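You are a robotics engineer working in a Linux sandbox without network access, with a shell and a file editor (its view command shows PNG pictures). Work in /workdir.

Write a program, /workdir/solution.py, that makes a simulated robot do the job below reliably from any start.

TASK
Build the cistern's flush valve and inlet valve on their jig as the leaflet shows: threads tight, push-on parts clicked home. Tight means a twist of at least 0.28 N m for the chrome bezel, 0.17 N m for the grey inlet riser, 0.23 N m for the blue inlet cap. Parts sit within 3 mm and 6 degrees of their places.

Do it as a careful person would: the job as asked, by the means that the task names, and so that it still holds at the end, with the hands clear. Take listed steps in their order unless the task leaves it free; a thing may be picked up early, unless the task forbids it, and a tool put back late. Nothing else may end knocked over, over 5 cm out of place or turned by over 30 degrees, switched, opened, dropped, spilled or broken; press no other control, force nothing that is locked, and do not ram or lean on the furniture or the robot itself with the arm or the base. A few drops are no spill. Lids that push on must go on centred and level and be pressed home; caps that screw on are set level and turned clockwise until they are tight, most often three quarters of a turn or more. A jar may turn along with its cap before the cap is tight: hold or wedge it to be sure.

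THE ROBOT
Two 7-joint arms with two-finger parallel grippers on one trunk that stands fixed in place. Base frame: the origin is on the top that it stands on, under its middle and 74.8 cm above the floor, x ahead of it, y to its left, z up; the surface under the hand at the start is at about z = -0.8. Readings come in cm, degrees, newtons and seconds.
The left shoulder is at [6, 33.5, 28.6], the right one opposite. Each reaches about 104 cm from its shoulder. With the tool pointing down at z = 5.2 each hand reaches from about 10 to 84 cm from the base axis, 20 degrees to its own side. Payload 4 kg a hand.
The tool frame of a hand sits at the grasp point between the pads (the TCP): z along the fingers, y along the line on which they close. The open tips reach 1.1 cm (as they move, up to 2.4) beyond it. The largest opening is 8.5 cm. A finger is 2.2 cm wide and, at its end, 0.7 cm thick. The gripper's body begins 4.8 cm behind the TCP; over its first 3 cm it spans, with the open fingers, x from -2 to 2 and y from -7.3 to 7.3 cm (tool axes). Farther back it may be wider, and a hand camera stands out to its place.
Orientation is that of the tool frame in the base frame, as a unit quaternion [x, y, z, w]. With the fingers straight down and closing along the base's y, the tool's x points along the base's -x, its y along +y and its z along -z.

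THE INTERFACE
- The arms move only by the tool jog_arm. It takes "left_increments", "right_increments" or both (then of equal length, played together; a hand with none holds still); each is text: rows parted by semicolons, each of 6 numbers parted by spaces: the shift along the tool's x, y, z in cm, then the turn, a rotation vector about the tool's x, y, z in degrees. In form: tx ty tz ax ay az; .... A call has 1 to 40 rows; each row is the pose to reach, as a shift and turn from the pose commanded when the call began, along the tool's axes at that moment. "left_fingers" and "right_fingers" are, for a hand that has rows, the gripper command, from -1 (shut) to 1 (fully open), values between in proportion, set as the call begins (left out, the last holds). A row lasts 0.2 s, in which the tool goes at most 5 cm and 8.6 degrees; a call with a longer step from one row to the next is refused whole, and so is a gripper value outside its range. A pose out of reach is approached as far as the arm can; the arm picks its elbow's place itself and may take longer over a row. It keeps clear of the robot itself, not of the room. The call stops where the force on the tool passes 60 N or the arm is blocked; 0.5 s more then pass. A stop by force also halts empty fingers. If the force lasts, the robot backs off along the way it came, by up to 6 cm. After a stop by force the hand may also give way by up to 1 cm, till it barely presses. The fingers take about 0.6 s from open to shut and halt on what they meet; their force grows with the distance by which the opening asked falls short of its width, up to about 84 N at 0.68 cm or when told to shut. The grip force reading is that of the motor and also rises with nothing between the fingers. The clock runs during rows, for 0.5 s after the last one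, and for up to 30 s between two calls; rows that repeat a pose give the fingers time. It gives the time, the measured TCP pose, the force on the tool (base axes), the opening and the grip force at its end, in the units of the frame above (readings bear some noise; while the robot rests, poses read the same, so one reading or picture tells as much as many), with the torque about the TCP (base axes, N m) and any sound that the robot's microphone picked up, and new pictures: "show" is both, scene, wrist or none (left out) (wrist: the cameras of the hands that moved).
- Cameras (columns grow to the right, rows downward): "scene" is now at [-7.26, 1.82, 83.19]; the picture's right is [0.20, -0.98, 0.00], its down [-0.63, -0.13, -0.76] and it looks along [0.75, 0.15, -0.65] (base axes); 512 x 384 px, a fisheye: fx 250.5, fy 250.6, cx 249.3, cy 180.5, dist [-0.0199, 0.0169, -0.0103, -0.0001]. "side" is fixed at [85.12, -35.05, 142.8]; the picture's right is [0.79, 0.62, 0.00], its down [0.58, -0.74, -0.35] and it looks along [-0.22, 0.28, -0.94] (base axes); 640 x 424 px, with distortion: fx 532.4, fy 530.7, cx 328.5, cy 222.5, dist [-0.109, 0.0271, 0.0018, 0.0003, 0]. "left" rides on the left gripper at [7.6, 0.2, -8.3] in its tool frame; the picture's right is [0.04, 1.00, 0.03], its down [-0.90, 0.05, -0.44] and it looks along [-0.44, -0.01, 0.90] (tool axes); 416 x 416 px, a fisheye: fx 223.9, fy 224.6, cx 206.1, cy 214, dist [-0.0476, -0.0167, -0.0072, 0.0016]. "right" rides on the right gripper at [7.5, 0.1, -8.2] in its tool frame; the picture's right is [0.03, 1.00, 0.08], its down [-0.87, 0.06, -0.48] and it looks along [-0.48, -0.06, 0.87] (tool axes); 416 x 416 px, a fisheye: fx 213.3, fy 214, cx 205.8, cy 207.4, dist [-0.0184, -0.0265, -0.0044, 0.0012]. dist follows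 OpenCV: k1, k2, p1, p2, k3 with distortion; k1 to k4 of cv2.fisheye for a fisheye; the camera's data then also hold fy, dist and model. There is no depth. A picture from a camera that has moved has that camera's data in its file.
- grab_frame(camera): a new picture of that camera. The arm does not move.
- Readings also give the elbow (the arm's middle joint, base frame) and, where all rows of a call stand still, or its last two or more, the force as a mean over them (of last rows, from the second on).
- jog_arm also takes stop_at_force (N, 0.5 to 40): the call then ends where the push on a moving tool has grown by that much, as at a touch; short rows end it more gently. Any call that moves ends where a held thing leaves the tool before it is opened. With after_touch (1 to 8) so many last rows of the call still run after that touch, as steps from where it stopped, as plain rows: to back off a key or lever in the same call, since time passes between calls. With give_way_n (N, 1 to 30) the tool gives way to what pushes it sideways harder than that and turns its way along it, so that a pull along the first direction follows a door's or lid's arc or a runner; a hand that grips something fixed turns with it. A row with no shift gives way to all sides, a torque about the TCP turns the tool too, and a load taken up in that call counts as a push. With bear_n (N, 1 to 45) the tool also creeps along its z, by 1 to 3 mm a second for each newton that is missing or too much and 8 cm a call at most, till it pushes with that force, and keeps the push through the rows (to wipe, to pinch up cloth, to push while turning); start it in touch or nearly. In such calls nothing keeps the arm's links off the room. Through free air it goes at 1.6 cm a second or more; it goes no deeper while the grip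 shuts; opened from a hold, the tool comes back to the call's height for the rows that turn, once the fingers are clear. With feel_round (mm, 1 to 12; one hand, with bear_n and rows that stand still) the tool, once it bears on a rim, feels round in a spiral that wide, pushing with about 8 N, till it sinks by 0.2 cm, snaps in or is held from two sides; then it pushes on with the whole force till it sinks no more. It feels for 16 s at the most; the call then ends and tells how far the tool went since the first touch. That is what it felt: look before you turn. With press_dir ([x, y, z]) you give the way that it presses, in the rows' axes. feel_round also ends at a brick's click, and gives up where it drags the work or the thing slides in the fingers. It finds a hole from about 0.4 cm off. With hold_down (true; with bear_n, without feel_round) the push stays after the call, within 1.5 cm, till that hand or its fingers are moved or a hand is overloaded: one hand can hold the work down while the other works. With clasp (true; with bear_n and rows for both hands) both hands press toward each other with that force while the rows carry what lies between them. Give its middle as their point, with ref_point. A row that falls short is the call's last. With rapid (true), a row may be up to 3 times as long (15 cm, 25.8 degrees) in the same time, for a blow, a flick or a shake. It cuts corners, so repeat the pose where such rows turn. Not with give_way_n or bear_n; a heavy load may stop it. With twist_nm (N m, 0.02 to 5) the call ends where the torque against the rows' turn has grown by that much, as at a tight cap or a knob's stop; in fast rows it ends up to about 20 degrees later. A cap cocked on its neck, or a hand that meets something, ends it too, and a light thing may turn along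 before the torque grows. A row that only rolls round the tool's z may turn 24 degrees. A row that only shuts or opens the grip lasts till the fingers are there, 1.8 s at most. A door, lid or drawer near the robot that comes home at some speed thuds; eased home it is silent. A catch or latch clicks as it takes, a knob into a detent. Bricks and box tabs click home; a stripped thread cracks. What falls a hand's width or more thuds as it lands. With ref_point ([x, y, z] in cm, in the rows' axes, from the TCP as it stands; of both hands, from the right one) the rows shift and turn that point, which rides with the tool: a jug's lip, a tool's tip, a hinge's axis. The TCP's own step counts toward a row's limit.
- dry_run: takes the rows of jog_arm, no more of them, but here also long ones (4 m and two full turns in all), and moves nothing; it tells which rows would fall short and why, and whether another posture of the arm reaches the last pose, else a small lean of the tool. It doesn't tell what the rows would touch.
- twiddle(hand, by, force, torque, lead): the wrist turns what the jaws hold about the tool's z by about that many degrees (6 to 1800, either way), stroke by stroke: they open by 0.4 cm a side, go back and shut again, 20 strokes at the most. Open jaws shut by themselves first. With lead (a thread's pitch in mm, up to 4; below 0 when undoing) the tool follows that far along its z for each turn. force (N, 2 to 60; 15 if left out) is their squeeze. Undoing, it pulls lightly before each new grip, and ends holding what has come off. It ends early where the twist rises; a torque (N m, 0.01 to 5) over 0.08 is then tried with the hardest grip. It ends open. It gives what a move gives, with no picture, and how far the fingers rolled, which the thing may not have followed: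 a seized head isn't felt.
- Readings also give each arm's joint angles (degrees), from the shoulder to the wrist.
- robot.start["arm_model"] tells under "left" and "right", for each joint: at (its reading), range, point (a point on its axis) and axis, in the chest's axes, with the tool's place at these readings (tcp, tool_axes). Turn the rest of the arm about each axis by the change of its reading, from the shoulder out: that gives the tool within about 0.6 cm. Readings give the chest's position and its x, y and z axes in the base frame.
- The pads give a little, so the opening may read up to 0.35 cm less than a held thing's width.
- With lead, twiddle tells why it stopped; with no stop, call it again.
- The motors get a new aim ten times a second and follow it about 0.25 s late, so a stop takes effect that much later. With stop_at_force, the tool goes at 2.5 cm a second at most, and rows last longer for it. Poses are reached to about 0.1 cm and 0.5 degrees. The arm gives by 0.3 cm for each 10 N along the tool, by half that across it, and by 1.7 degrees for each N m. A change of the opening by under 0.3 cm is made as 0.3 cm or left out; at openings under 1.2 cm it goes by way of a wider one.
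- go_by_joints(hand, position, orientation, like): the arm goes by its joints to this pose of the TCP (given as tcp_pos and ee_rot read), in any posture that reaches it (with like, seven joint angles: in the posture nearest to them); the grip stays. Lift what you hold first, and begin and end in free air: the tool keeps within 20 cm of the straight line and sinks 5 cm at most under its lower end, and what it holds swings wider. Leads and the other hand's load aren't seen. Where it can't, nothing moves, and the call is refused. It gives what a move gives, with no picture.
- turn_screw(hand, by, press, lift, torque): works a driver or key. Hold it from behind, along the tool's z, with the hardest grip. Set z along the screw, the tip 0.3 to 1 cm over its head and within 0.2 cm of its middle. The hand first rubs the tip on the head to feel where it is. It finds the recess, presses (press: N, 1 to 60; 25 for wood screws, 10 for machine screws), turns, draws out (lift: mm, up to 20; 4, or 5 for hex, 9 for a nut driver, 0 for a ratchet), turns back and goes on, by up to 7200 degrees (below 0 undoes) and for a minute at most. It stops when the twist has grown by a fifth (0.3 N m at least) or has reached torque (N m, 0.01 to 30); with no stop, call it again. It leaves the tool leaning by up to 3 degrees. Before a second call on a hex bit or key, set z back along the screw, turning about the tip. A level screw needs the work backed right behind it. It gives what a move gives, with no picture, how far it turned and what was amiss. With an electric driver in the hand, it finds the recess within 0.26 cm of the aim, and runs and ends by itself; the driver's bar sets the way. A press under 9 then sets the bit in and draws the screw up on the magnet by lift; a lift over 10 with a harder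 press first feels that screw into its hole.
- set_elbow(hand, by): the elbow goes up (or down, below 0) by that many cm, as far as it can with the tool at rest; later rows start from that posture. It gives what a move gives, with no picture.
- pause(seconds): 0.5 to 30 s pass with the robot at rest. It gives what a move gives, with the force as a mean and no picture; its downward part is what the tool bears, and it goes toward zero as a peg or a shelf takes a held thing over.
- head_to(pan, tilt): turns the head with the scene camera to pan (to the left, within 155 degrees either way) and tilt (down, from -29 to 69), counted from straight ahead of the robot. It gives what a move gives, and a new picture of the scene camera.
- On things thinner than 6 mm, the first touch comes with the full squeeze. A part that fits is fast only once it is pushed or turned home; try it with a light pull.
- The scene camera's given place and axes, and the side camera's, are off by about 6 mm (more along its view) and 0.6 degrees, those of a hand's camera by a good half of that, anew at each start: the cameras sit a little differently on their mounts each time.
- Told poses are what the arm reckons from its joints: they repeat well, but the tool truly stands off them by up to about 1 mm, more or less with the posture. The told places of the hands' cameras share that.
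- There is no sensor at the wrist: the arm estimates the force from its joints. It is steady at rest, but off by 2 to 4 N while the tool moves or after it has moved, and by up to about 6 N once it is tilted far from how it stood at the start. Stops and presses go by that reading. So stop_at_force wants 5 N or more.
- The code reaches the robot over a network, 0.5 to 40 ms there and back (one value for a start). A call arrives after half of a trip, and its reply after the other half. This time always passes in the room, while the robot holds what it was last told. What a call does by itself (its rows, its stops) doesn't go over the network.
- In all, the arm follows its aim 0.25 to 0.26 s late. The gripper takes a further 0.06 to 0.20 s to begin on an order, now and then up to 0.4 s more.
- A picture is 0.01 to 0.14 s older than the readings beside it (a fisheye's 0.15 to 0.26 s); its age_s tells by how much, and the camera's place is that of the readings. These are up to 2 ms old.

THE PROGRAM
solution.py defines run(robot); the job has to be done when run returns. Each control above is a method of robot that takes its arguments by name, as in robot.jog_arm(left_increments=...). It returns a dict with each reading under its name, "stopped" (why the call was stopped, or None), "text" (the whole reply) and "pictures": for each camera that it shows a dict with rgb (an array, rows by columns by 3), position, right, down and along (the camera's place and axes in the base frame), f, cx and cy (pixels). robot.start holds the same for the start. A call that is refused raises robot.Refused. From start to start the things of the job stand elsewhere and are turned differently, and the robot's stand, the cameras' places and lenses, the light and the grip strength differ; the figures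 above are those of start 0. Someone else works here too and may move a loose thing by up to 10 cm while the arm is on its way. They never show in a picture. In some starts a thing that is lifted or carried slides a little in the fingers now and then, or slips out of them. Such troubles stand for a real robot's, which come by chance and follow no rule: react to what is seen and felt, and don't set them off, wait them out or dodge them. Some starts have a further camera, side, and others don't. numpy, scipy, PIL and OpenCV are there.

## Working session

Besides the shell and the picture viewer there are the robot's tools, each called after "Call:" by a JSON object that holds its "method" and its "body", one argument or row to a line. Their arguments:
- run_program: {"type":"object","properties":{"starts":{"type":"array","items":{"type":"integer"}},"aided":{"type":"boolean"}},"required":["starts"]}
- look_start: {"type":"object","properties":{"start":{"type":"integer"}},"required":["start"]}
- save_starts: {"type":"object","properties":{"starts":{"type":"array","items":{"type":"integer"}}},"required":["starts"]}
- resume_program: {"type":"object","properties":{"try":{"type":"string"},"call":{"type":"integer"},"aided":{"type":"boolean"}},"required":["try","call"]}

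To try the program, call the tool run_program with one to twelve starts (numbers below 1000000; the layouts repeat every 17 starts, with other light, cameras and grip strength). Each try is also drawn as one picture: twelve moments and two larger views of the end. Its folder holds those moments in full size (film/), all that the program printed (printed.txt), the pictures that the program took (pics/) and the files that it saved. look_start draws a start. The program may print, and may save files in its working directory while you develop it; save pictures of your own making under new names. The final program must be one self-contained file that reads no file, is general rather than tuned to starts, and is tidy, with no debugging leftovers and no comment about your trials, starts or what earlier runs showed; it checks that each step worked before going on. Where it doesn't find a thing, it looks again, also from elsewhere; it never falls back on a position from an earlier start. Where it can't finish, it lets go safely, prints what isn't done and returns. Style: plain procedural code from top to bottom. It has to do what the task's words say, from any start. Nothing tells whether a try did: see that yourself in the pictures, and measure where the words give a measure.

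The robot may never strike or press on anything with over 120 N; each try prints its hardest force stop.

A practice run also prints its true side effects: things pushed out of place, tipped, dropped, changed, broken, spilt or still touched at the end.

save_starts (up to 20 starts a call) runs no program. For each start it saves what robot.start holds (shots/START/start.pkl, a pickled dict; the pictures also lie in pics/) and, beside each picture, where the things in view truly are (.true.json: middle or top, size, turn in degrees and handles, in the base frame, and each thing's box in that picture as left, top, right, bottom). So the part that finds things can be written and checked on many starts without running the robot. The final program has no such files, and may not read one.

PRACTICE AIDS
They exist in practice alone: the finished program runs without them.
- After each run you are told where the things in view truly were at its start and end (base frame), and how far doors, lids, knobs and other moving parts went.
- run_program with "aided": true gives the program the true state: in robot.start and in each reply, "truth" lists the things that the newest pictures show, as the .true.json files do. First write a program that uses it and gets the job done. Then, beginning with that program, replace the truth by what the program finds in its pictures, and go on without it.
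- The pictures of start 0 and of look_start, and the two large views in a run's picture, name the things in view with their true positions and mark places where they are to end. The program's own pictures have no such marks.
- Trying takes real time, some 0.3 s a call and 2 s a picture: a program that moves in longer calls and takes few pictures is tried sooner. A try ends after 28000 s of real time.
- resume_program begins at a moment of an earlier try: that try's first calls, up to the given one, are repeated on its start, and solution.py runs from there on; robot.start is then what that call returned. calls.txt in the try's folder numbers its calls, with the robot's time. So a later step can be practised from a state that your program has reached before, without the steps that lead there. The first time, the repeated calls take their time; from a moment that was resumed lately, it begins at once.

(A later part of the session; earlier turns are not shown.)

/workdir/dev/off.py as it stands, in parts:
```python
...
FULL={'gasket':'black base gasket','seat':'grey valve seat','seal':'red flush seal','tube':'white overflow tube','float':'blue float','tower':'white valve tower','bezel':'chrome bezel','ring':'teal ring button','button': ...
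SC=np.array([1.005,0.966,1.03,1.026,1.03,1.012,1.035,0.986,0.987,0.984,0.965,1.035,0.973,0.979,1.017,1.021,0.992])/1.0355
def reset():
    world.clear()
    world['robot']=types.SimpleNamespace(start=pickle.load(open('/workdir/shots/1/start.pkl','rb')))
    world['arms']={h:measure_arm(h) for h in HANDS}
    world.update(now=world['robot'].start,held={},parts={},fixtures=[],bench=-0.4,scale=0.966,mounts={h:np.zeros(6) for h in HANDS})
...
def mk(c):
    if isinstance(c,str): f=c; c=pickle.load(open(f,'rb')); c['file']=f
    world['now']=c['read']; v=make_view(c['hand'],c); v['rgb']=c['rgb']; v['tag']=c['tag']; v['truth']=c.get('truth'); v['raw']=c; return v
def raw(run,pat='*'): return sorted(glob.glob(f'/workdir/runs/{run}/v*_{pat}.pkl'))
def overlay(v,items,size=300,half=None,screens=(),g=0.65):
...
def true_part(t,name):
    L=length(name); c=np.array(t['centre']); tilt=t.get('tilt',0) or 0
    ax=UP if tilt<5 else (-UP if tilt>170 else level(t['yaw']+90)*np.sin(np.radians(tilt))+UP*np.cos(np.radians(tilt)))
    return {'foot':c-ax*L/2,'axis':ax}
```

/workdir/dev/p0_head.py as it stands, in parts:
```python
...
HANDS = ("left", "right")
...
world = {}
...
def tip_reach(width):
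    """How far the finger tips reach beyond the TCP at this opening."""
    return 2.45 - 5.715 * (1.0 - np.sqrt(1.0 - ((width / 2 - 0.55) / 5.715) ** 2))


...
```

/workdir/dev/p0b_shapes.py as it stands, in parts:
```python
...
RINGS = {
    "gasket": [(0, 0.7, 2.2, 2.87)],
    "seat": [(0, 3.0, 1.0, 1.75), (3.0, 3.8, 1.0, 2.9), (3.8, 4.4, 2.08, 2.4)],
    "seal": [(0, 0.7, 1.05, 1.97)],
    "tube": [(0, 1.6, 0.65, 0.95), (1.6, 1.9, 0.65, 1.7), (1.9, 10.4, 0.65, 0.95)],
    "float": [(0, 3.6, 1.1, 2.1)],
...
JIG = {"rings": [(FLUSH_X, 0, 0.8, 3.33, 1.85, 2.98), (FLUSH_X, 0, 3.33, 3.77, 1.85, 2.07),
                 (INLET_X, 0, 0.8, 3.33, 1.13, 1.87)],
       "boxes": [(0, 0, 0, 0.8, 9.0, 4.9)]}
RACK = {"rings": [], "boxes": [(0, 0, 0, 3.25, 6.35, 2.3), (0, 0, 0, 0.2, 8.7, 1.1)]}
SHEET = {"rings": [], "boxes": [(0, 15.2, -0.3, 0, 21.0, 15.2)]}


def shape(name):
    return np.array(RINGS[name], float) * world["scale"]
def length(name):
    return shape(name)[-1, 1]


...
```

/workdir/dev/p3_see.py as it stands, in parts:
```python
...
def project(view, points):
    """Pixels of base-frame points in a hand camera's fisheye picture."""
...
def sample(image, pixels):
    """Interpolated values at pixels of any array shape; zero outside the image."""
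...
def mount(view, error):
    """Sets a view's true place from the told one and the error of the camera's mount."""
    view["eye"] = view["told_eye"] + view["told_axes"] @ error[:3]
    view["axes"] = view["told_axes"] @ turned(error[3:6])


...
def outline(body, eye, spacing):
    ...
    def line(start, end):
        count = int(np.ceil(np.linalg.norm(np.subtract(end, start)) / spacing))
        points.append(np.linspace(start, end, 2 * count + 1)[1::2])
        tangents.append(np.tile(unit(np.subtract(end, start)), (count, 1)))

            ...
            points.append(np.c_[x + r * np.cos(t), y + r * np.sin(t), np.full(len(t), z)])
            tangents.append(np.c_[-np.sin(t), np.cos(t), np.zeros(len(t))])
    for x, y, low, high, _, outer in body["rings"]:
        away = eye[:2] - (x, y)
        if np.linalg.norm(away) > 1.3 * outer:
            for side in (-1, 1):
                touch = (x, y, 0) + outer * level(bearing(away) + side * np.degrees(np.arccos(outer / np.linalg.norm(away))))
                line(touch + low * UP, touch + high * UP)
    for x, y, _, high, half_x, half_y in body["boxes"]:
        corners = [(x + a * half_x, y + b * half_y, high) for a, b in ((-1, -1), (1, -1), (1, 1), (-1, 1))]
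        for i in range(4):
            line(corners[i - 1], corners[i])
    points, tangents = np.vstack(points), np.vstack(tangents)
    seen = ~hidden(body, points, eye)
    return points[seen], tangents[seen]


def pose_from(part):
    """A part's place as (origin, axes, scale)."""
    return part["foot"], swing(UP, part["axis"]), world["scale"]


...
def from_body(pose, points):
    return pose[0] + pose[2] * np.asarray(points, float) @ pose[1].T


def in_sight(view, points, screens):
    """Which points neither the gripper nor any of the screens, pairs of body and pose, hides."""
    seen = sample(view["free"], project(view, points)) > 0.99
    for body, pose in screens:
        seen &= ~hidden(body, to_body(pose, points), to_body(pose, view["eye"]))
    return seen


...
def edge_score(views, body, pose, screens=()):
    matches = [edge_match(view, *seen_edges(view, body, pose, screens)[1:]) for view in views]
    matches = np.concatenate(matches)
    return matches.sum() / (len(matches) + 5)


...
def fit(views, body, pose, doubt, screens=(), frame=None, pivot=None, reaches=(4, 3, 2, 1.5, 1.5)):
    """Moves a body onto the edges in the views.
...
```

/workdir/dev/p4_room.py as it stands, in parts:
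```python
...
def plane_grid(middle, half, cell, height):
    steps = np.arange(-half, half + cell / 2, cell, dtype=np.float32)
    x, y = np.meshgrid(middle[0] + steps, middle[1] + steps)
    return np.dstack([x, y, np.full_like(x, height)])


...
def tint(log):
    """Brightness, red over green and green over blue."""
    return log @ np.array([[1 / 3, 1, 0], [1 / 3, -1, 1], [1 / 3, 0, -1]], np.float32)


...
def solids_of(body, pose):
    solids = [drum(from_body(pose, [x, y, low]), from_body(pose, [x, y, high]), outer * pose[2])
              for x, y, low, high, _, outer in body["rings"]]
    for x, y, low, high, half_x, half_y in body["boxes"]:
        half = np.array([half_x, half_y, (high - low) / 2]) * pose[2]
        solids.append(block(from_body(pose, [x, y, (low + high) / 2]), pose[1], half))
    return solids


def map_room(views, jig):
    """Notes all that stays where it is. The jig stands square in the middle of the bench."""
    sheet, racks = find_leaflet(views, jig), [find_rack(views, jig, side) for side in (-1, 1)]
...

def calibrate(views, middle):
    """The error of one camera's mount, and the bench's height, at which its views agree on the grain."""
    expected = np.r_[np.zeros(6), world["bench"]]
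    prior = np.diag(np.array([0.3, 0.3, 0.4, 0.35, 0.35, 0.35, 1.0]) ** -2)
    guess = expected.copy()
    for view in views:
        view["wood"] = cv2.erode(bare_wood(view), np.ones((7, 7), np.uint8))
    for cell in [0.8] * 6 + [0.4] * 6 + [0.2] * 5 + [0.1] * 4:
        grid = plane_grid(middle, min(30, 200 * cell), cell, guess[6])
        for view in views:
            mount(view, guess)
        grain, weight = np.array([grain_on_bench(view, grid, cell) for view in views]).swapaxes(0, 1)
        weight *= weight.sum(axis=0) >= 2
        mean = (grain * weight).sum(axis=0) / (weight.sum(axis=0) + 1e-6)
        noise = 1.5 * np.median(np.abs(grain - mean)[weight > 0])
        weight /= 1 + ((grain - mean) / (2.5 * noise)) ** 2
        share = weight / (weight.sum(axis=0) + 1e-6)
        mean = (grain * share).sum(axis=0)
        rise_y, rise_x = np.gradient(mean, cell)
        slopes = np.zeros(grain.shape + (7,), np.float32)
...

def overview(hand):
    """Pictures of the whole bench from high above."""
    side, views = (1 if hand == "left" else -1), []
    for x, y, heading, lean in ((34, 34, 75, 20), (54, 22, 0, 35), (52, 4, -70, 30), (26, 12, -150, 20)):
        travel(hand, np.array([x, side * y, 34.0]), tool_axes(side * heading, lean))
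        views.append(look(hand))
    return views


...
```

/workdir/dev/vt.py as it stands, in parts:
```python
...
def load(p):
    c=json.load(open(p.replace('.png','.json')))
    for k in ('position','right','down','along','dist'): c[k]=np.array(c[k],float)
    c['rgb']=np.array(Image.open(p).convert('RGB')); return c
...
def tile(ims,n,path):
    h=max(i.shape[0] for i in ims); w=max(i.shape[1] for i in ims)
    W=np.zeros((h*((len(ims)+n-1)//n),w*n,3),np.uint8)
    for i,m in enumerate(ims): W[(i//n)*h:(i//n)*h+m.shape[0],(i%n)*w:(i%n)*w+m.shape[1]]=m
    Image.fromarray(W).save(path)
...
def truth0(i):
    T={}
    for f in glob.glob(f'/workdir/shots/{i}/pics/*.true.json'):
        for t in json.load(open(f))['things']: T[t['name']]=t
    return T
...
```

```bash
cd /workdir && cat >> dev/off.py <<'E'
R10={i:'010_start%d'%i for i in (0,1,2,4,5,7,8,10,13,14,15,16)}
def load10(i):
    reset(); world.update(pickle.load(open(f'/workdir/runs/{R10[i]}/world.pkl','rb')))
    V=[mk(f) for f in raw(R10[i])]; T=truth0(i)
    for v in V:
        for t in v['truth']: T[t['name']]=t
    return V,T
def true_bench(T):
    z=[]
    for n in ('seat','float','cup','bezel','ring','cap','diaphragm'):
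        t=T[FULL[n]]; z+=[t['foot_top_z'][0],t['foot_top_z'][1]-length(n),t['centre'][2]-length(n)/2]
    return np.mean(z)
E
cat > /tmp/a.py <<'E'
exec(open('/workdir/dev/off.py').read())
ims=[]
for i in (1,4,7):
    V,T=load10(i); print(i,true_bench(T),world['bench'])
    v=V[9]; w=v['width']; tip=tip_reach(w)
    # body frame: z = tool x
    A=v['tool'][:,[1,2,0]]
    for s in (-1,1):
        B={'rings':[],'boxes':[(s*(w/2+0.35),tip-1.875,-1.1,1.1,0.35,1.875)]}
        v['free'][:]=1
        ims.append(overlay(v,[(B,(v['tcp'],A,1.0))],size=400,half=45,g=0.55))
tile(ims,3,'/tmp/t.png')
E
python3 /tmp/a.py
```

```text
1 -0.7954361786391472 -0.669034748460149
4 -0.29620306209669656 -0.16651553855417509
7 -0.301034593855621 -0.16077348252521656
```

View /tmp/t.png

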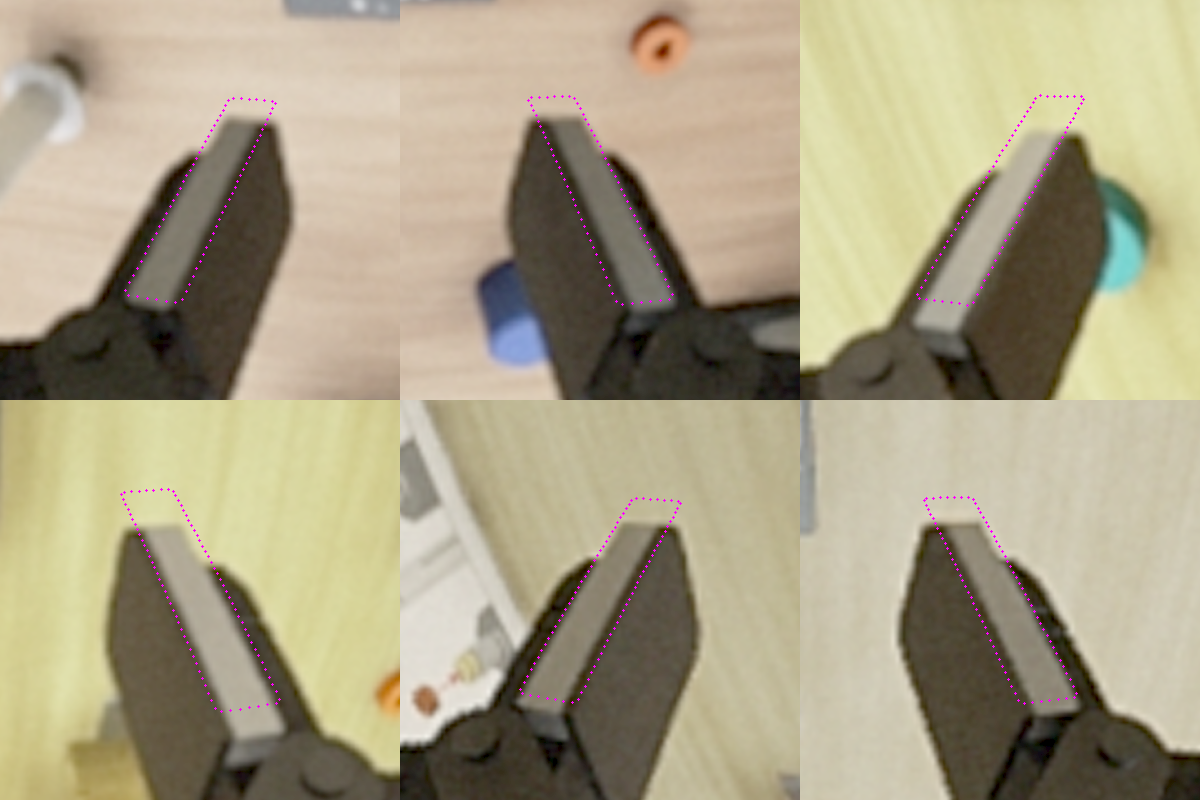

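```bash
cd /workdir && python3 - <<'E'
s=open('dev/p3_see.py').read()
old=s[s.index('    for x, y, _, high, half_x, half_y in body["boxes"]:'):s.index('    points, tangents = np.vstack(points)')]
new='''    for x, y, low, high, half_x, half_y in body["boxes"]:
        corners = [(x + a * half_x, y + b * half_y) for a, b in ((-1, -1), (1, -1), (1, 1), (-1, 1))]
        for i in range(4):
            line(corners[i - 1] + (high,), corners[i] + (high,))
            if high - low > 0.5:
                line(corners[i - 1] + (low,), corners[i] + (low,))
                line(corners[i] + (low,), corners[i] + (high,))
'''
open('dev/p3_see.py','w').write(s.replace(old,new))
E
cat > /tmp/a.py <<'E'
exec(open('/workdir/dev/off.py').read())
src=open('/workdir/dev/p4_room.py').read()
exec(src[src.index('def calibrate('):src.index('def overview')].replace('def calibrate(','def calfix(').replace('0.35, 1.0]','0.35, 0.0003]'))
def fingers(V):
    out=[]
    for v in V[4:]:
        v=dict(v); w=v['width']; tip=tip_reach(w); A=v['tool'][:,[1,2,0]]; v['free']=np.ones_like(v['free'])
        B={'rings':[],'boxes':[(s*(w/2+0.35),tip-1.875,-1.1,1.1,0.35,1.875) for s in (-1,1)]}
        c=[(v['tcp']+v['tool']@[x,y,z],A,1.0) for x in np.arange(-.6,.3,.1) for y in (-.15,0,.15) for z in (-.3,0)]
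        p=max(c,key=lambda p:edge_score([v],B,p))
        p=fit([v],B,p,[.3,.3,.3,0,0,0,0],reaches=(3,3,2,2)); out.append((p[0]-v['tcp'])@v['tool'])
    return np.median(out,0)
res={}
for i in list(R10)[int(sys.argv[1])::2]:
    V,T=load10(i); b=true_bench(T)
    for h in HANDS:
        U=[v for v in V if v['hand']==h]; a=fingers(U); world['bench']=b
        m1,_=calfix(U,world['jig'][0]); f1=fingers(U)
        m2,_=calfix(U[4:],world['jig'][0]); f2=fingers(U)
        m3,b3=calibrate(U[4:],world['jig'][0])
        print(i,h,a,f1,f2,m1,m2,round(b3-b,2)); res[i,h]=(a,f1,f2,m1,m2)
pickle.dump(res,open('/tmp/f%s.pkl'%sys.argv[1],'wb'))
E
export OMP_NUM_THREADS=1 OPENBLAS_NUM_THREADS=1; python3 /tmp/a.py 0 > /tmp/o0 & python3 /tmp/a.py 1 > /tmp/o1; wait; cat /tmp/o0 /tmp/o1
```

```text
0 left [-0.    0.04  0.  ] [-0.02  0.03 -0.05] [ 0.15  0.07 -0.37] [ 0.12 -0.47  0.49 -0.25  0.32  0.01] [ 0.24 -0.3  -1.   -0.26 -0.06  0.74] 0.04
0 right [-0.01  0.04 -0.09] [ 0.02  0.03 -0.  ] [-0.05  0.    0.06] [-0.06  0.06 -0.28 -0.35 -0.27 -0.82] [ 0.07  0.02  0.2  -0.2  -0.61 -0.27] -2.28
2 left [ 0.05  0.03 -0.1 ] [ 0.07  0.03 -0.05] [ 0.2   0.05 -0.48] [-0.14  0.32 -0.48 -0.2   0.3  -0.06] [-0.18  0.42 -0.96 -0.12  0.41 -0.34] -0.68
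2 right [ 0.05  0.01 -0.24] [0.05 0.03 0.01] [-0.    0.04  0.01] [-0.4   0.21 -0.24 -0.22  0.41 -0.09] [-0.37  0.27 -0.24 -0.08  0.34 -0.03] 0.38
5 left [ 0.06  0.03 -0.12] [ 0.1   0.03 -0.04] [ 0.13 -0.21 -0.36] [-0.02  0.26  0.22  0.36  0.07 -0.05] [ 0.12  0.49 -1.45  0.41  0.03  0.08] 0.44
5 right [-0.01  0.04 -0.38] [ 0.09  0.05 -0.13] [ 0.04  0.05 -0.  ] [-0.18 -0.25 -0.5  -0.09 -0.08  0.35] [-0.25 -0.24  0.04 -0.1   0.19 -0.38] 0.03
8 left [ 0.01  0.04 -0.02] [-0.01  0.04 -0.07] [-0.09  0.08  0.07] [-0.53  0.05 -0.33 -0.15 -0.   -0.07] [-0.58 -0.07  0.26 -0.18  0.14 -0.35] -2.37
8 right [-0.03  0.03 -0.07] [-0.01  0.02  0.01] [-0.15  0.01 -0.1 ] [-0.02  0.18  0.05 -0.04 -0.08 -0.22] [-0.01  0.15  0.66 -0.   -0.26  0.12] -1.12
13 left [ 0.01  0.03 -0.12] [0.03 0.03 0.03] [ 0.1   0.01 -0.27] [-0.2  -0.15  0.05 -0.3   0.21 -0.06] [-0.11 -0.07 -0.27 -0.24 -0.09  0.5 ] -0.65
13 right [-0.01  0.04 -0.21] [ 0.02  0.04 -0.06] [-0.36  0.02  0.1 ] [-0.08 -0.12  0.05 -0.16  0.02  0.24] [ 0.01 -0.19  1.15 -0.13 -0.24  0.85] -2.93
15 left [-0.03  0.04 -0.02] [-0.02  0.04  0.03] [ 0.02  0.02 -0.13] [-0.01  0.19 -0.09 -0.13  0.33 -0.48] [ 0.09  0.22 -0.26 -0.08  0.04  0.19] 0.67
15 right [-0.03  0.03  0.04] [-0.03  0.04  0.04] [-0.08  0.02  0.11] [ 0.17  0.26 -0.09 -0.32  0.04 -0.12] [ 0.24  0.09  0.74 -0.33 -0.08  0.15] 1.35
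1 left [-0.01  0.04 -0.13] [0.04 0.05 0.  ] [-0.31  0.18 -0.03] [ 0.09 -0.12 -0.19 -0.16  0.26 -0.71] [ 0.23 -0.46  2.72 -0.07  0.05 -0.2 ] 2.02
1 right [ 0.01  0.02 -0.1 ] [ 0.03  0.01 -0.05] [ 0.26 -0.17 -0.21] [-0.   -0.46 -0.16 -0.12  0.17 -0.  ] [-0.4  -0.37 -2.22 -0.26  0.84 -1.63] -5.05
4 left [-0.05  0.04  0.06] [-0.07  0.04 -0.03] [ 0.06 -0.23 -0.31] [-0.01 -0.14  0.21 -0.09  0.08 -0.4 ] [ 0.05 -0.08 -1.32 -0.16 -0.19  0.18] -1.38
4 right [-0.07  0.02 -0.26] [ 0.01  0.04 -0.  ] [-0.38 -0.01 -0.38] [ 0.23  0.3   0.    0.17 -0.17 -0.25] [ 0.13  0.45 -1.39  0.21 -0.01 -0.55] -1.57
7 left [ 0.02  0.04 -0.03] [0.05 0.04 0.03] [-0.04  0.02 -0.39] [ 0.29  0.05  0.06 -0.03  0.1  -0.01] [ 0.13  0.21 -2.5  -0.02  0.52 -0.95] -4.01
7 right [-0.02  0.02 -0.15] [0.02 0.01 0.04] [-0.2   0.01 -0.02] [-0.12  0.08 -0.23 -0.08  0.11 -0.47] [-0.13  0.04  1.05  0.09  0.04 -0.44] 2.19
10 left [-0.02  0.04 -0.18] [0.   0.05 0.04] [-0.23 -0.16 -0.03] [-0.09 -0.15 -0.08  0.09  0.26  0.11] [-0.05 -0.37  3.24  0.16  0.3   0.08] -5.28
10 right [-0.01  0.01  0.05] [-0.02  0.01  0.01] [-0.04  0.06 -0.16] [-0.16 -0.46 -0.   -0.06 -0.05 -0.18] [-0.08 -0.15 -2.51 -0.13 -0.22  0.19] 5.71
14 left [ 0.07  0.01 -0.02] [ 0.06  0.01 -0.05] [ 0.21  0.01 -0.42] [-0.15 -0.08  0.08  0.   -0.14 -0.17] [-0.15 -0.04 -0.32 -0.01 -0.18 -0.1 ] -0.64
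14 right [-0.06  0.03 -0.08] [-0.01  0.02  0.02] [-0.45  0.02 -0.3 ] [-0.03  0.24  0.64 -0.28  0.15 -0.15] [ 0.06  0.28 -0.6  -0.3  -0.02  0.32] 0.78
16 left [-0.05  0.05 -0.  ] [-0.05  0.06  0.05] [-0.24 -0.18 -0.35] [-0.57 -0.28  0.3   0.12 -0.   -0.23] [-0.56 -0.19 -0.46  0.15 -0.03 -0.17] -0.01
16 right [-0.03  0.06  0.04] [-0.02  0.07 -0.01] [-0.3  0.1  0.1] [-0.15 -0.12  0.43  0.1   0.1   0.01] [-0.08 -0.19  1.47  0.13  0.01  0.29] -0.12
```

```bash
cd /workdir && cat > /tmp/a.py <<'E'
exec(open('/workdir/dev/off.py').read())
ims=[]
for i in (1,4):
    V,T=load10(i)
    for k in (9,13):
        v=V[k]; w=v['width']; tip=tip_reach(w); A=v['tool'][:,[1,2,0]]; v['free'][:]=1
        B={'rings':[],'boxes':[(s*(w/2+0.35),tip-1.875,-1.1,1.1,0.35,1.875) for s in (-1,1)]}
        p=(v['tcp'],A,1.0); q=fit([v],B,p,[.3,.3,.3,0,0,0,0],reaches=(8,6,4,3,3,2,2))
        print(i,v['hand'],w,tip,(v['eye']-v['tcp'])@v['tool'],(v['told_eye']-v['tcp'])@v['tool'],(q[0]-p[0])@v['tool'],edge_score([v],B,p),edge_score([v],B,q))
        ims+=[overlay(v,[(B,p)],size=760,half=115,g=0.55)[230:530]]
tile(ims,2,'/tmp/t.png')
E
python3 /tmp/a.py
```

```text
1 right 8.51 1.0863446197698479 [ 8.4  -0.18 -8.48] [ 7.93 -0.19 -8.46] [ 0.01  0.01 -0.11] 0.5148550392694412 0.4897000305009597
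1 left 8.51 1.0863446197698479 [ 8.55 -0.   -8.91] [ 8.41 -0.09 -8.65] [-0.    0.04 -0.13] 0.528733471803172 0.5682374174379156
4 right 8.52 1.0820823548674579 [ 7.69  0.71 -8.39] [ 8.07  0.51 -8.  ] [-0.13 -0.   -0.26] 0.41205353419262053 0.612372266209957
4 left 8.52 1.0820823548674579 [ 7.63  0.48 -8.03] [ 7.56  0.49 -8.38] [-0.06  0.06  0.04] 0.56063895834416 0.6011092800199057
```

View /tmp/t.png

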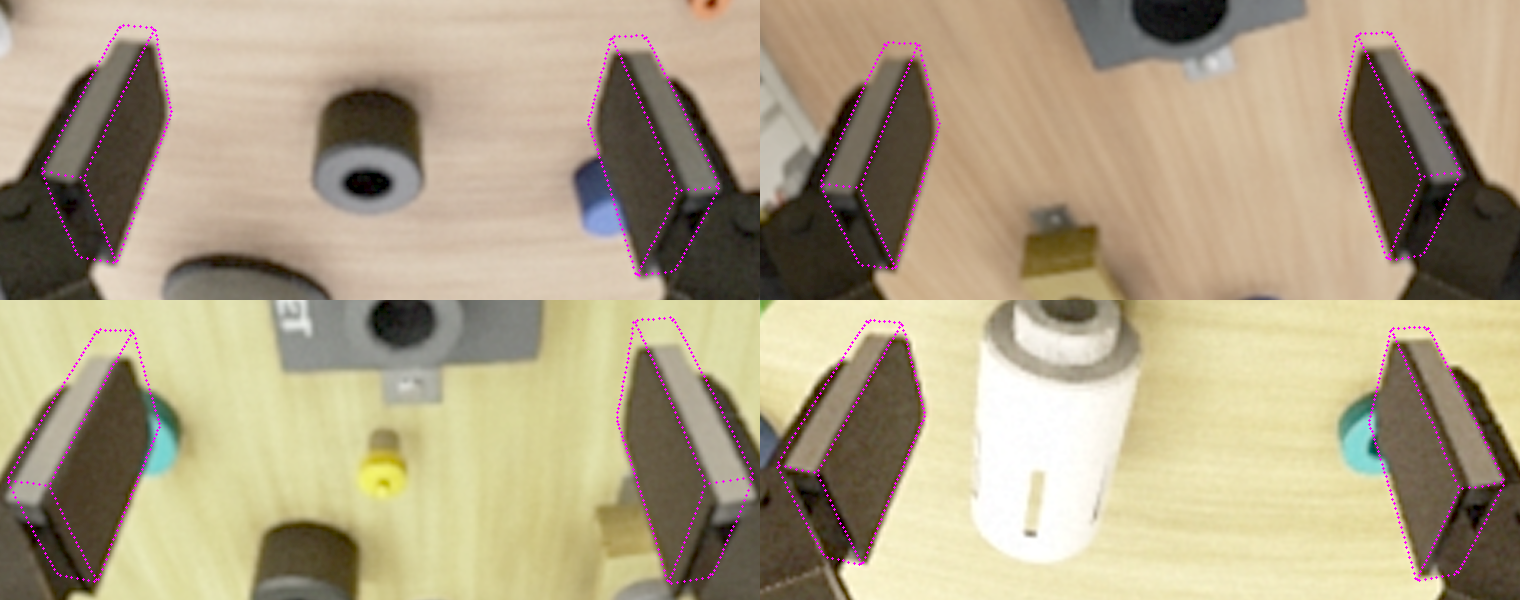

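```bash
cd /workdir && cat > /tmp/a.py <<'E'
exec(open('/workdir/dev/off.py').read())
res={**pickle.load(open('/tmp/f0.pkl','rb')),**pickle.load(open('/tmp/f1.pkl','rb'))}
W=[]
for i in R10:
    V,T=load10(i)
    for h in HANDS:
        U=[v for v in V if v['hand']==h]; c=dict(U[-1]['raw']); c['rgb']=np.median([v['rgb'] for v in U],0).astype(np.uint8)
        v=mk(c); mount(v,res[i,h][3]); v['free'][:]=1; W.append(v)
def body(q): return {'rings':[],'boxes':[(s*(q[0]+q[1])/2,(q[2]+q[3])/2,q[4],q[5],(q[1]-q[0])/2,(q[3]-q[2])/2) for s in (-1,1)]}
q=np.array([4.25,4.95,-2.7,0.7,-1.1,1.1])
P=[(v['tcp'],v['tool'][:,[1,2,0]],1.0) for v in W]; Q=P
for it in range(4):
    Q=[fit([v],body(q),p,[.2,.2,.2,0,0,0,0],reaches=(3,2,2)) for v,p in zip(W,P)]
    D=np.array([(a[0]-p[0])@v['tool'] for a,p,v in zip(Q,P,W)]); print(D.mean(0)*10,D.std(0)*10)
    Q=[(a[0]-v['tool']@(D.mean(0)*[1,0,1]),a[1],1.0) for a,v in zip(Q,W)]
    for k in range(6):
        ds=np.arange(-.12,.121,.03)/(1+it/2); sc=[np.mean([edge_score([v],body(q+d*np.eye(6)[k]),p) for v,p in zip(W,Q)]) for d in ds]
        q[k]+=ds[np.argmax(sc)]
    print(q,max(sc))
tile([overlay(v,[(body(q),p)],size=760,half=115,g=0.55)[230:530] for v,p in list(zip(W,Q))[2:8]],2,'/tmp/t.png')
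E
python3 /tmp/a.py
```

```text
[0.09 0.45 0.43] [0.19 0.21 0.33]
[ 4.37  4.89 -2.58  0.82 -1.1   1.07] 0.6802153522323491
[ 0.27 -0.05 -0.53] [0.5  0.26 0.45]
[ 4.31  4.95 -2.56  0.9  -1.1   1.07] 0.6397216425823672
[-0.17  0.45 -0.43] [0.23 0.22 0.35]
[ 4.34  4.95 -2.58  0.9  -1.07  1.07] 0.720658954610914
[-0.29  0.19 -0.16] [0.27 0.21 0.34]
[ 4.34  4.95 -2.56  0.9  -1.11  1.07] 0.6860909705518607
```

View /tmp/t.png

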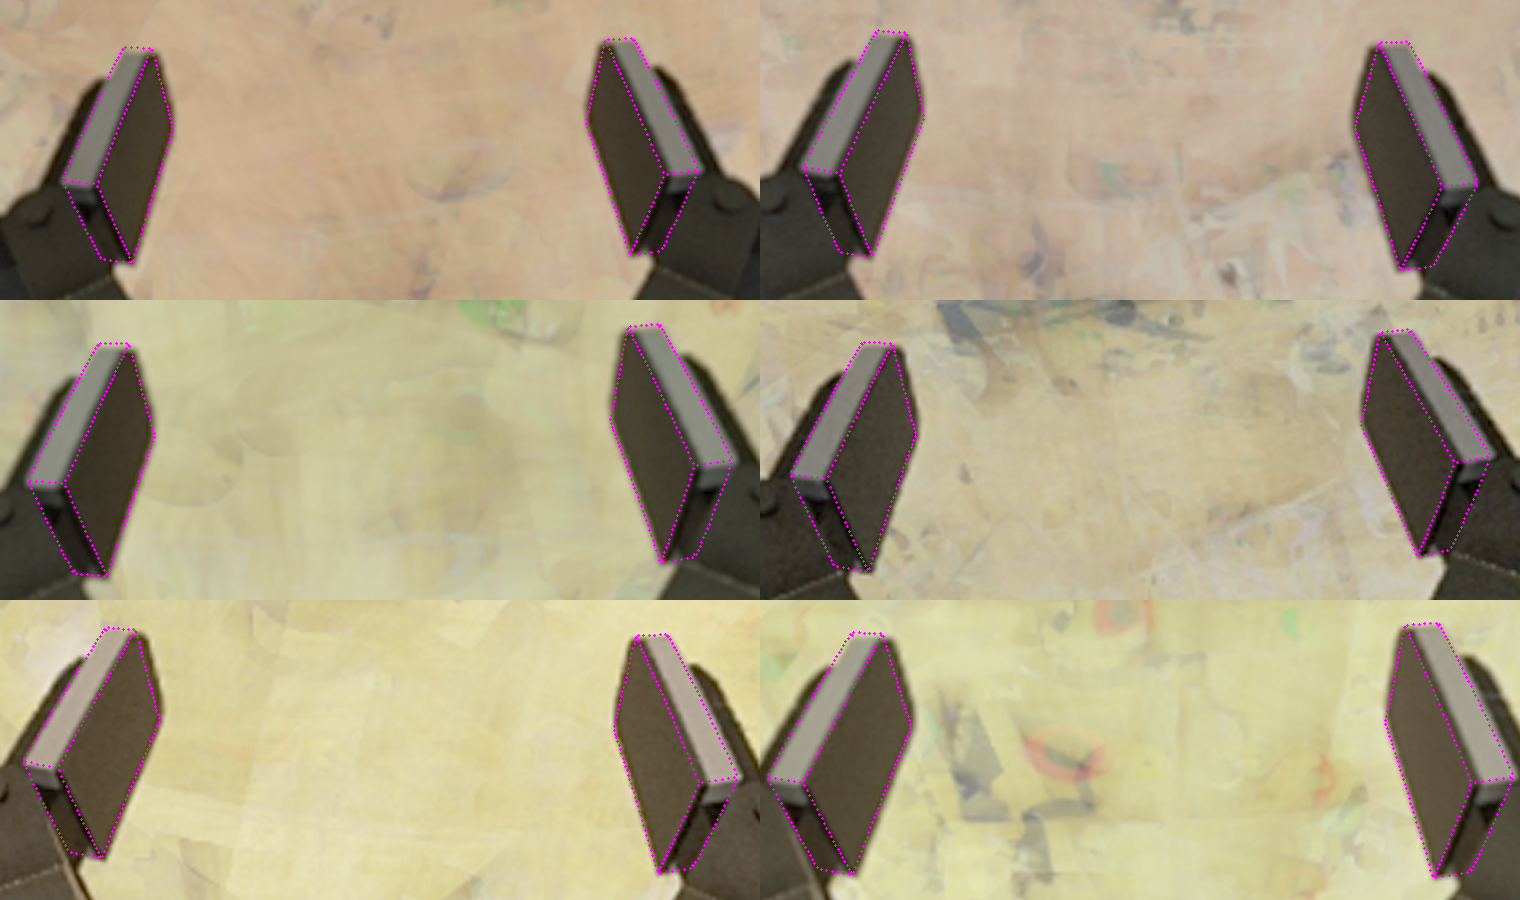

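```bash
cd /workdir && python3 - <<'E'
s=open('dev/p0b_shapes.py').read()
s=s.replace('''21.0, 15.2)]}
''','''21.0, 15.2)]}
# The fully open fingers' pads as the camera sees them, along the tool's y, z and x.
PADS = {"rings": [], "boxes": [(side * 4.64, -0.87, -1.1, 1.07, 0.29, 1.71) for side in (-1, 1)]}
''')
open('dev/p0b_shapes.py','w').write(s)
s=open('dev/p4_room.py').read()
s=s.replace('''def calibrate(views, middle):
    """The error of one camera's mount, and the bench's height, at which its views agree on the grain."""
    expected = np.r_[np.zeros(6), world["bench"]]
    prior = np.diag(np.array([0.3, 0.3, 0.4, 0.35, 0.35, 0.35, 1.0]) ** -2)
    guess = expected.copy()
''','''def pad_offset(view):
    """How far from their true place the open fingers seem to be, along the camera's axes."""
    view = dict(view, free=np.ones_like(view["free"]))
    poses = [(view["tcp"] + view["tool"] @ [x, 0, z], view["tool"][:, [1, 2, 0]], 1.0)
             for x in (-0.1, 0, 0.1) for z in (-0.3, -0.15, 0, 0.15)]
    pose = max(poses, key=lambda pose: edge_score([view], PADS, pose))
    pose = fit([view], PADS, pose, (0.2, 0.2, 0.2, 0, 0, 0, 0), reaches=(4, 3, 2, 2))
    return (pose[0] - view["tcp"]) @ view["told_axes"]


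def calibrate(views, middle):
    """The error of one camera's mount, and the bench's height.

    They are those at which the views agree on the wood's grain and show the fingers where they are.
    """
    expected = np.r_[np.zeros(6), world["bench"]]
    doubt = np.array([0.3, 0.3, 0.4, 0.35, 0.35, 0.35, 1.0])
    guess = expected.copy()
''').replace('''    for cell in [0.8] * 6 + [0.4] * 6 + [0.2] * 5 + [0.1] * 4:
        grid = plane_grid(middle, min(30, 200 * cell), cell, guess[6])
        for view in views:
            mount(view, guess)
''','''    for step, cell in enumerate([0.8] * 6 + [0.4] * 6 + [0.2] * 9 + [0.1] * 4):
        grid = plane_grid(middle, min(30, 200 * cell), cell, guess[6])
        for view in views:
            mount(view, guess)
        if step in (16, 19, 22):
            expected[:3], doubt[:3] = guess[:3] - np.median([pad_offset(v) for v in views], axis=0), TIGHT
        prior = np.diag(doubt ** -2)
''')
open('dev/p4_room.py','w').write(s)
E
cat > /tmp/a.py <<'E'
exec(open('/workdir/dev/off.py').read())
TIGHT=float(sys.argv[1]); E=[]; X=[]
for i in R10:
    V,T=load10(i); b=true_bench(T); world['bench']=-0.4; o=[]; bs=[]
    for h in HANDS:
        U=[v for v in V if v['hand']==h]; m,z=calibrate(U,world['jig'][0]); world['mounts'][h]=m; bs.append(z)
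        o+=[z-b]+list(np.median([pad_offset(v) for v in U],0))
    world['bench']=np.mean(bs); j=world['jig']
    j=fit(V,JIG,(np.r_[j[0][:2],world['bench']],j[1],j[2]),(.5,.5,0,0,0,2,.02)); map_room(V,j)
    D=np.array([fit([v],JIG,j,(.3,.3,.3,0,0,0,0))[0]-j[0] for v in V[8:]])
    print(i,np.array(o),round(j[2]-SC[i],3),round(edge_score(V,JIG,j),2),D[:4].std(0),D[4:].std(0),D[:4].mean(0)-D[4:].mean(0)); E.append(o); X.append(np.r_[D[:4].std(0),D[4:].std(0)])
    pickle.dump({k: v for k, v in world.items() if k not in ('robot', 'now')},open('/tmp/w%d_%s.pkl'%(i,sys.argv[1]),'wb'))
print(np.mean(E,0),np.std(E,0),np.mean(X,0)*10)
E
export OMP_NUM_THREADS=1 OPENBLAS_NUM_THREADS=1; python3 /tmp/a.py 0.001 > /tmp/o0 & python3 /tmp/a.py 0.005 > /tmp/o1; wait; cat /tmp/o0; tail -1 /tmp/o1
```

```text
0 [-0.1   0.01 -0.01 -0.02  0.06  0.01 -0.   -0.01] -0.001 0.77 [0.01 0.01 0.06] [0.03 0.02 0.06] [-0.01 -0.08  0.15]
1 [ 0.06  0.02 -0.   -0.03 -0.07  0.   -0.01 -0.01] 0.001 0.75 [0.03 0.03 0.08] [0.03 0.01 0.07] [ 0.02  0.03 -0.02]
2 [ 0.08  0.01 -0.01 -0.01  0.05  0.01  0.   -0.01] -0.003 0.71 [0.02 0.02 0.09] [0.01 0.02 0.06] [-0.07 -0.   -0.05]
4 [-0.11  0.    0.    0.    0.01 -0.    0.   -0.  ] -0.004 0.77 [0.01 0.02 0.05] [0.03 0.02 0.04] [-0.02 -0.01  0.01]
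5 [-0.01 -0.    0.    0.    0.14  0.01  0.   -0.02] -0.005 0.75 [0.02 0.04 0.08] [0.04 0.03 0.07] [-0.04 -0.03  0.02]
7 [ 0.02 -0.   -0.01 -0.01  0.06  0.   -0.   -0.  ] 0.005 0.76 [0.03 0.04 0.04] [0.02 0.02 0.06] [-0.12  0.01 -0.09]
8 [-0.06  0.01  0.01 -0.   -0.01 -0.    0.    0.  ] 0.001 0.77 [0.03 0.02 0.06] [0.01 0.03 0.07] [ 0.09 -0.07  0.01]
10 [ 0.05  0.01  0.01 -0.   -0.08  0.02  0.   -0.01] 0.001 0.79 [0.04 0.02 0.04] [0.02 0.02 0.06] [ 0.02  0.04 -0.04]
13 [ 0.04  0.02  0.01 -0.   -0.05  0.01 -0.   -0.02] 0.0 0.76 [0.02 0.01 0.04] [0.03 0.02 0.05] [-0.03  0.06 -0.07]
14 [-0.02  0.01  0.    0.   -0.02  0.   -0.   -0.01] -0.001 0.72 [0.02 0.04 0.06] [0.02 0.05 0.08] [0.16 0.02 0.01]
15 [-0.02  0.03  0.02  0.   -0.02  0.01 -0.01  0.02] 0.002 0.74 [0.02 0.03 0.05] [0.02 0.02 0.04] [ 0.1   0.07 -0.04]
16 [ 0.02  0.01  0.02 -0.02 -0.15  0.01 -0.01 -0.  ] 0.0 0.76 [0.02 0.01 0.03] [0.02 0.04 0.06] [ 0.05  0.01 -0.01]
[-0.    0.01  0.   -0.01 -0.01  0.01 -0.   -0.  ] [0.06 0.01 0.01 0.01 0.07 0.01 0.   0.01] [0.22 0.25 0.58 0.24 0.25 0.6 ]
[-0.    0.03 -0.   -0.04  0.01  0.02 -0.   -0.04] [0.06 0.02 0.02 0.02 0.08 0.02 0.02 0.02] [0.17 0.2  0.58 0.21 0.21 0.61]
```

```bash
cd /workdir && sed -i 's/, TIGHT$/, 0.003/' dev/p4_room.py && for i in 0 1 2 4 5 7 8 10 13 14 15 16; do cp /tmp/w${i}_0.005.pkl dev/w$i.pkl; done && sed -i "s#f'/workdir/runs/{R10\[i\]}/world.pkl'#f'/workdir/dev/w{i}.pkl'#" dev/off.py && cat > /tmp/a.py <<'E'
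exec(open('/workdir/dev/off.py').read())
def flesh(name):
    rings=np.array(RINGS[name]); k=np.arange(40)+0.5
    area=np.cumsum(rings[:,3]*(rings[:,1]-rings[:,0]+rings[:,3]-rings[:,2])*(rings[:,3]>0.9))
    lo,hi,i,o=rings[np.searchsorted(area,k/40*area[-1])].T
    r=(i+o)/2
    return np.c_[r*np.cos(2.4*k),r*np.sin(2.4*k),lo+(hi-lo)*(0.1+0.8*(k*0.4142%1))]
C={n:[] for n in list(RINGS)+['wood','jig','rack','paper']}
for i in R10:
    V,T=load10(i)
    for v in V:
        w=tint(world['wood'][v['hand']]); 
        def add(n,pts,scr=world['screens']):
            k=in_sight(v,pts,scr)
            if k.mean()>.8: c=np.median(tint(sample(v['log'],project(v,pts[k]))),0); C[n].append(np.r_[c,w,np.linalg.norm(pts[0]-v['eye'])])
        for n in RINGS: add(n,from_body(pose_from(true_part(T[FULL[n]],n)),flesh(n)))
        add('jig',from_body(world['jig'],[(x,y,.9) for x in (0,1,2) for y in (-3,0,3)]),())
        add('rack',from_body(world['racks'][0],[(x,y,3.3) for x in (-2,0,1) for y in (-1,0,1)]),())
        add('paper',from_body(world['screens'][1][1],[(x,y,0) for x in np.linspace(-20,20,15) for y in (1,3,5,7)]),())
for n,c in C.items():
    if not c: continue
    c=np.array(c); c=c[c[:,6]<60]; A=np.c_[c[:,3:6]-[5.07,.16,.35],np.ones(len(c))]
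    sl=[np.polyfit(A[:,k],c[:,k],1)[0] for k in range(3)]
    r=c[:,:3]-A[:,:3]*[1,.4,.5]
    print('%-10s'%n,len(c),np.median(r,0),r.std(0),np.percentile(r,5,0),np.percentile(r,95,0),np.array(sl))
E
python3 /tmp/a.py
```

```text
gasket     114 [3.75 0.16 0.27] [0.27 0.08 0.23] [3.26 0.05 0.07] [4.14 0.32 0.78] [1.03 0.83 0.99]
seat       110 [4.84 0.03 0.04] [0.18 0.04 0.05] [ 4.49 -0.04 -0.02] [5.08 0.09 0.1 ] [1.5  0.36 0.34]
seal       106 [4.5  0.9  0.18] [0.16 0.13 0.23] [ 4.29  0.75 -0.11] [4.79 1.17 0.59] [1.1  0.63 0.51]
tube       78 [5.14 0.08 0.12] [0.16 0.03 0.07] [4.87 0.01 0.03] [5.37 0.12 0.26] [1.06 0.38 0.26]
float      52 [ 4.46 -0.3  -0.36] [0.28 0.09 0.1 ] [ 3.97 -0.43 -0.51] [ 4.87 -0.2  -0.24] [1.32 0.33 0.47]
tower      69 [5.16 0.08 0.14] [0.15 0.04 0.07] [4.84 0.01 0.04] [5.3  0.12 0.25] [0.12 0.36 0.42]
bezel      64 [5.14 0.03 0.14] [0.23 0.05 0.07] [ 4.75 -0.03 -0.01] [5.53 0.13 0.24] [0.92 0.14 0.43]
ring       122 [ 4.87 -0.66  0.06] [0.18 0.18 0.08] [ 4.51 -1.02 -0.03] [ 5.1  -0.38  0.27] [1.03 0.22 0.18]
button     104 [ 4.74 -0.45  0.67] [0.28 0.22 0.24] [ 4.11 -0.63  0.23] [5.03 0.12 1.09] [1.31 0.38 0.34]
riser      46 [4.73 0.07 0.11] [0.17 0.03 0.04] [4.45 0.01 0.04] [4.93 0.11 0.16] [1.21 0.41 0.37]
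cup        106 [3.88 0.07 0.09] [0.33 0.05 0.08] [3.45 0.01 0.02] [4.49 0.17 0.31] [0.74 0.35 0.48]
filter     112 [4.99 0.14 0.85] [0.14 0.04 0.3 ] [4.66 0.07 0.55] [5.14 0.23 1.51] [1.42 0.47 0.74]
diaphragm  115 [4.68 0.53 0.69] [0.17 0.07 0.22] [4.42 0.43 0.42] [4.95 0.64 1.13] [0.92 0.57 0.98]
cap        87 [ 4.72 -0.39 -0.44] [0.14 0.12 0.1 ] [ 4.53 -0.58 -0.54] [ 4.97 -0.24 -0.28] [0.91 0.   0.42]
jig        147 [4.44 0.01 0.03] [0.15 0.04 0.05] [ 4.24 -0.06 -0.04] [4.72 0.09 0.11] [1.14 0.25 0.36]
rack       76 [5.14 0.14 0.29] [0.12 0.05 0.1 ] [4.98 0.07 0.21] [5.37 0.23 0.51] [1.07 0.39 0.42]
paper      37 [5.23 0.05 0.11] [0.1  0.03 0.04] [5.1  0.01 0.04] [5.4  0.1  0.16] [0.77 0.26 0.3 ]
```

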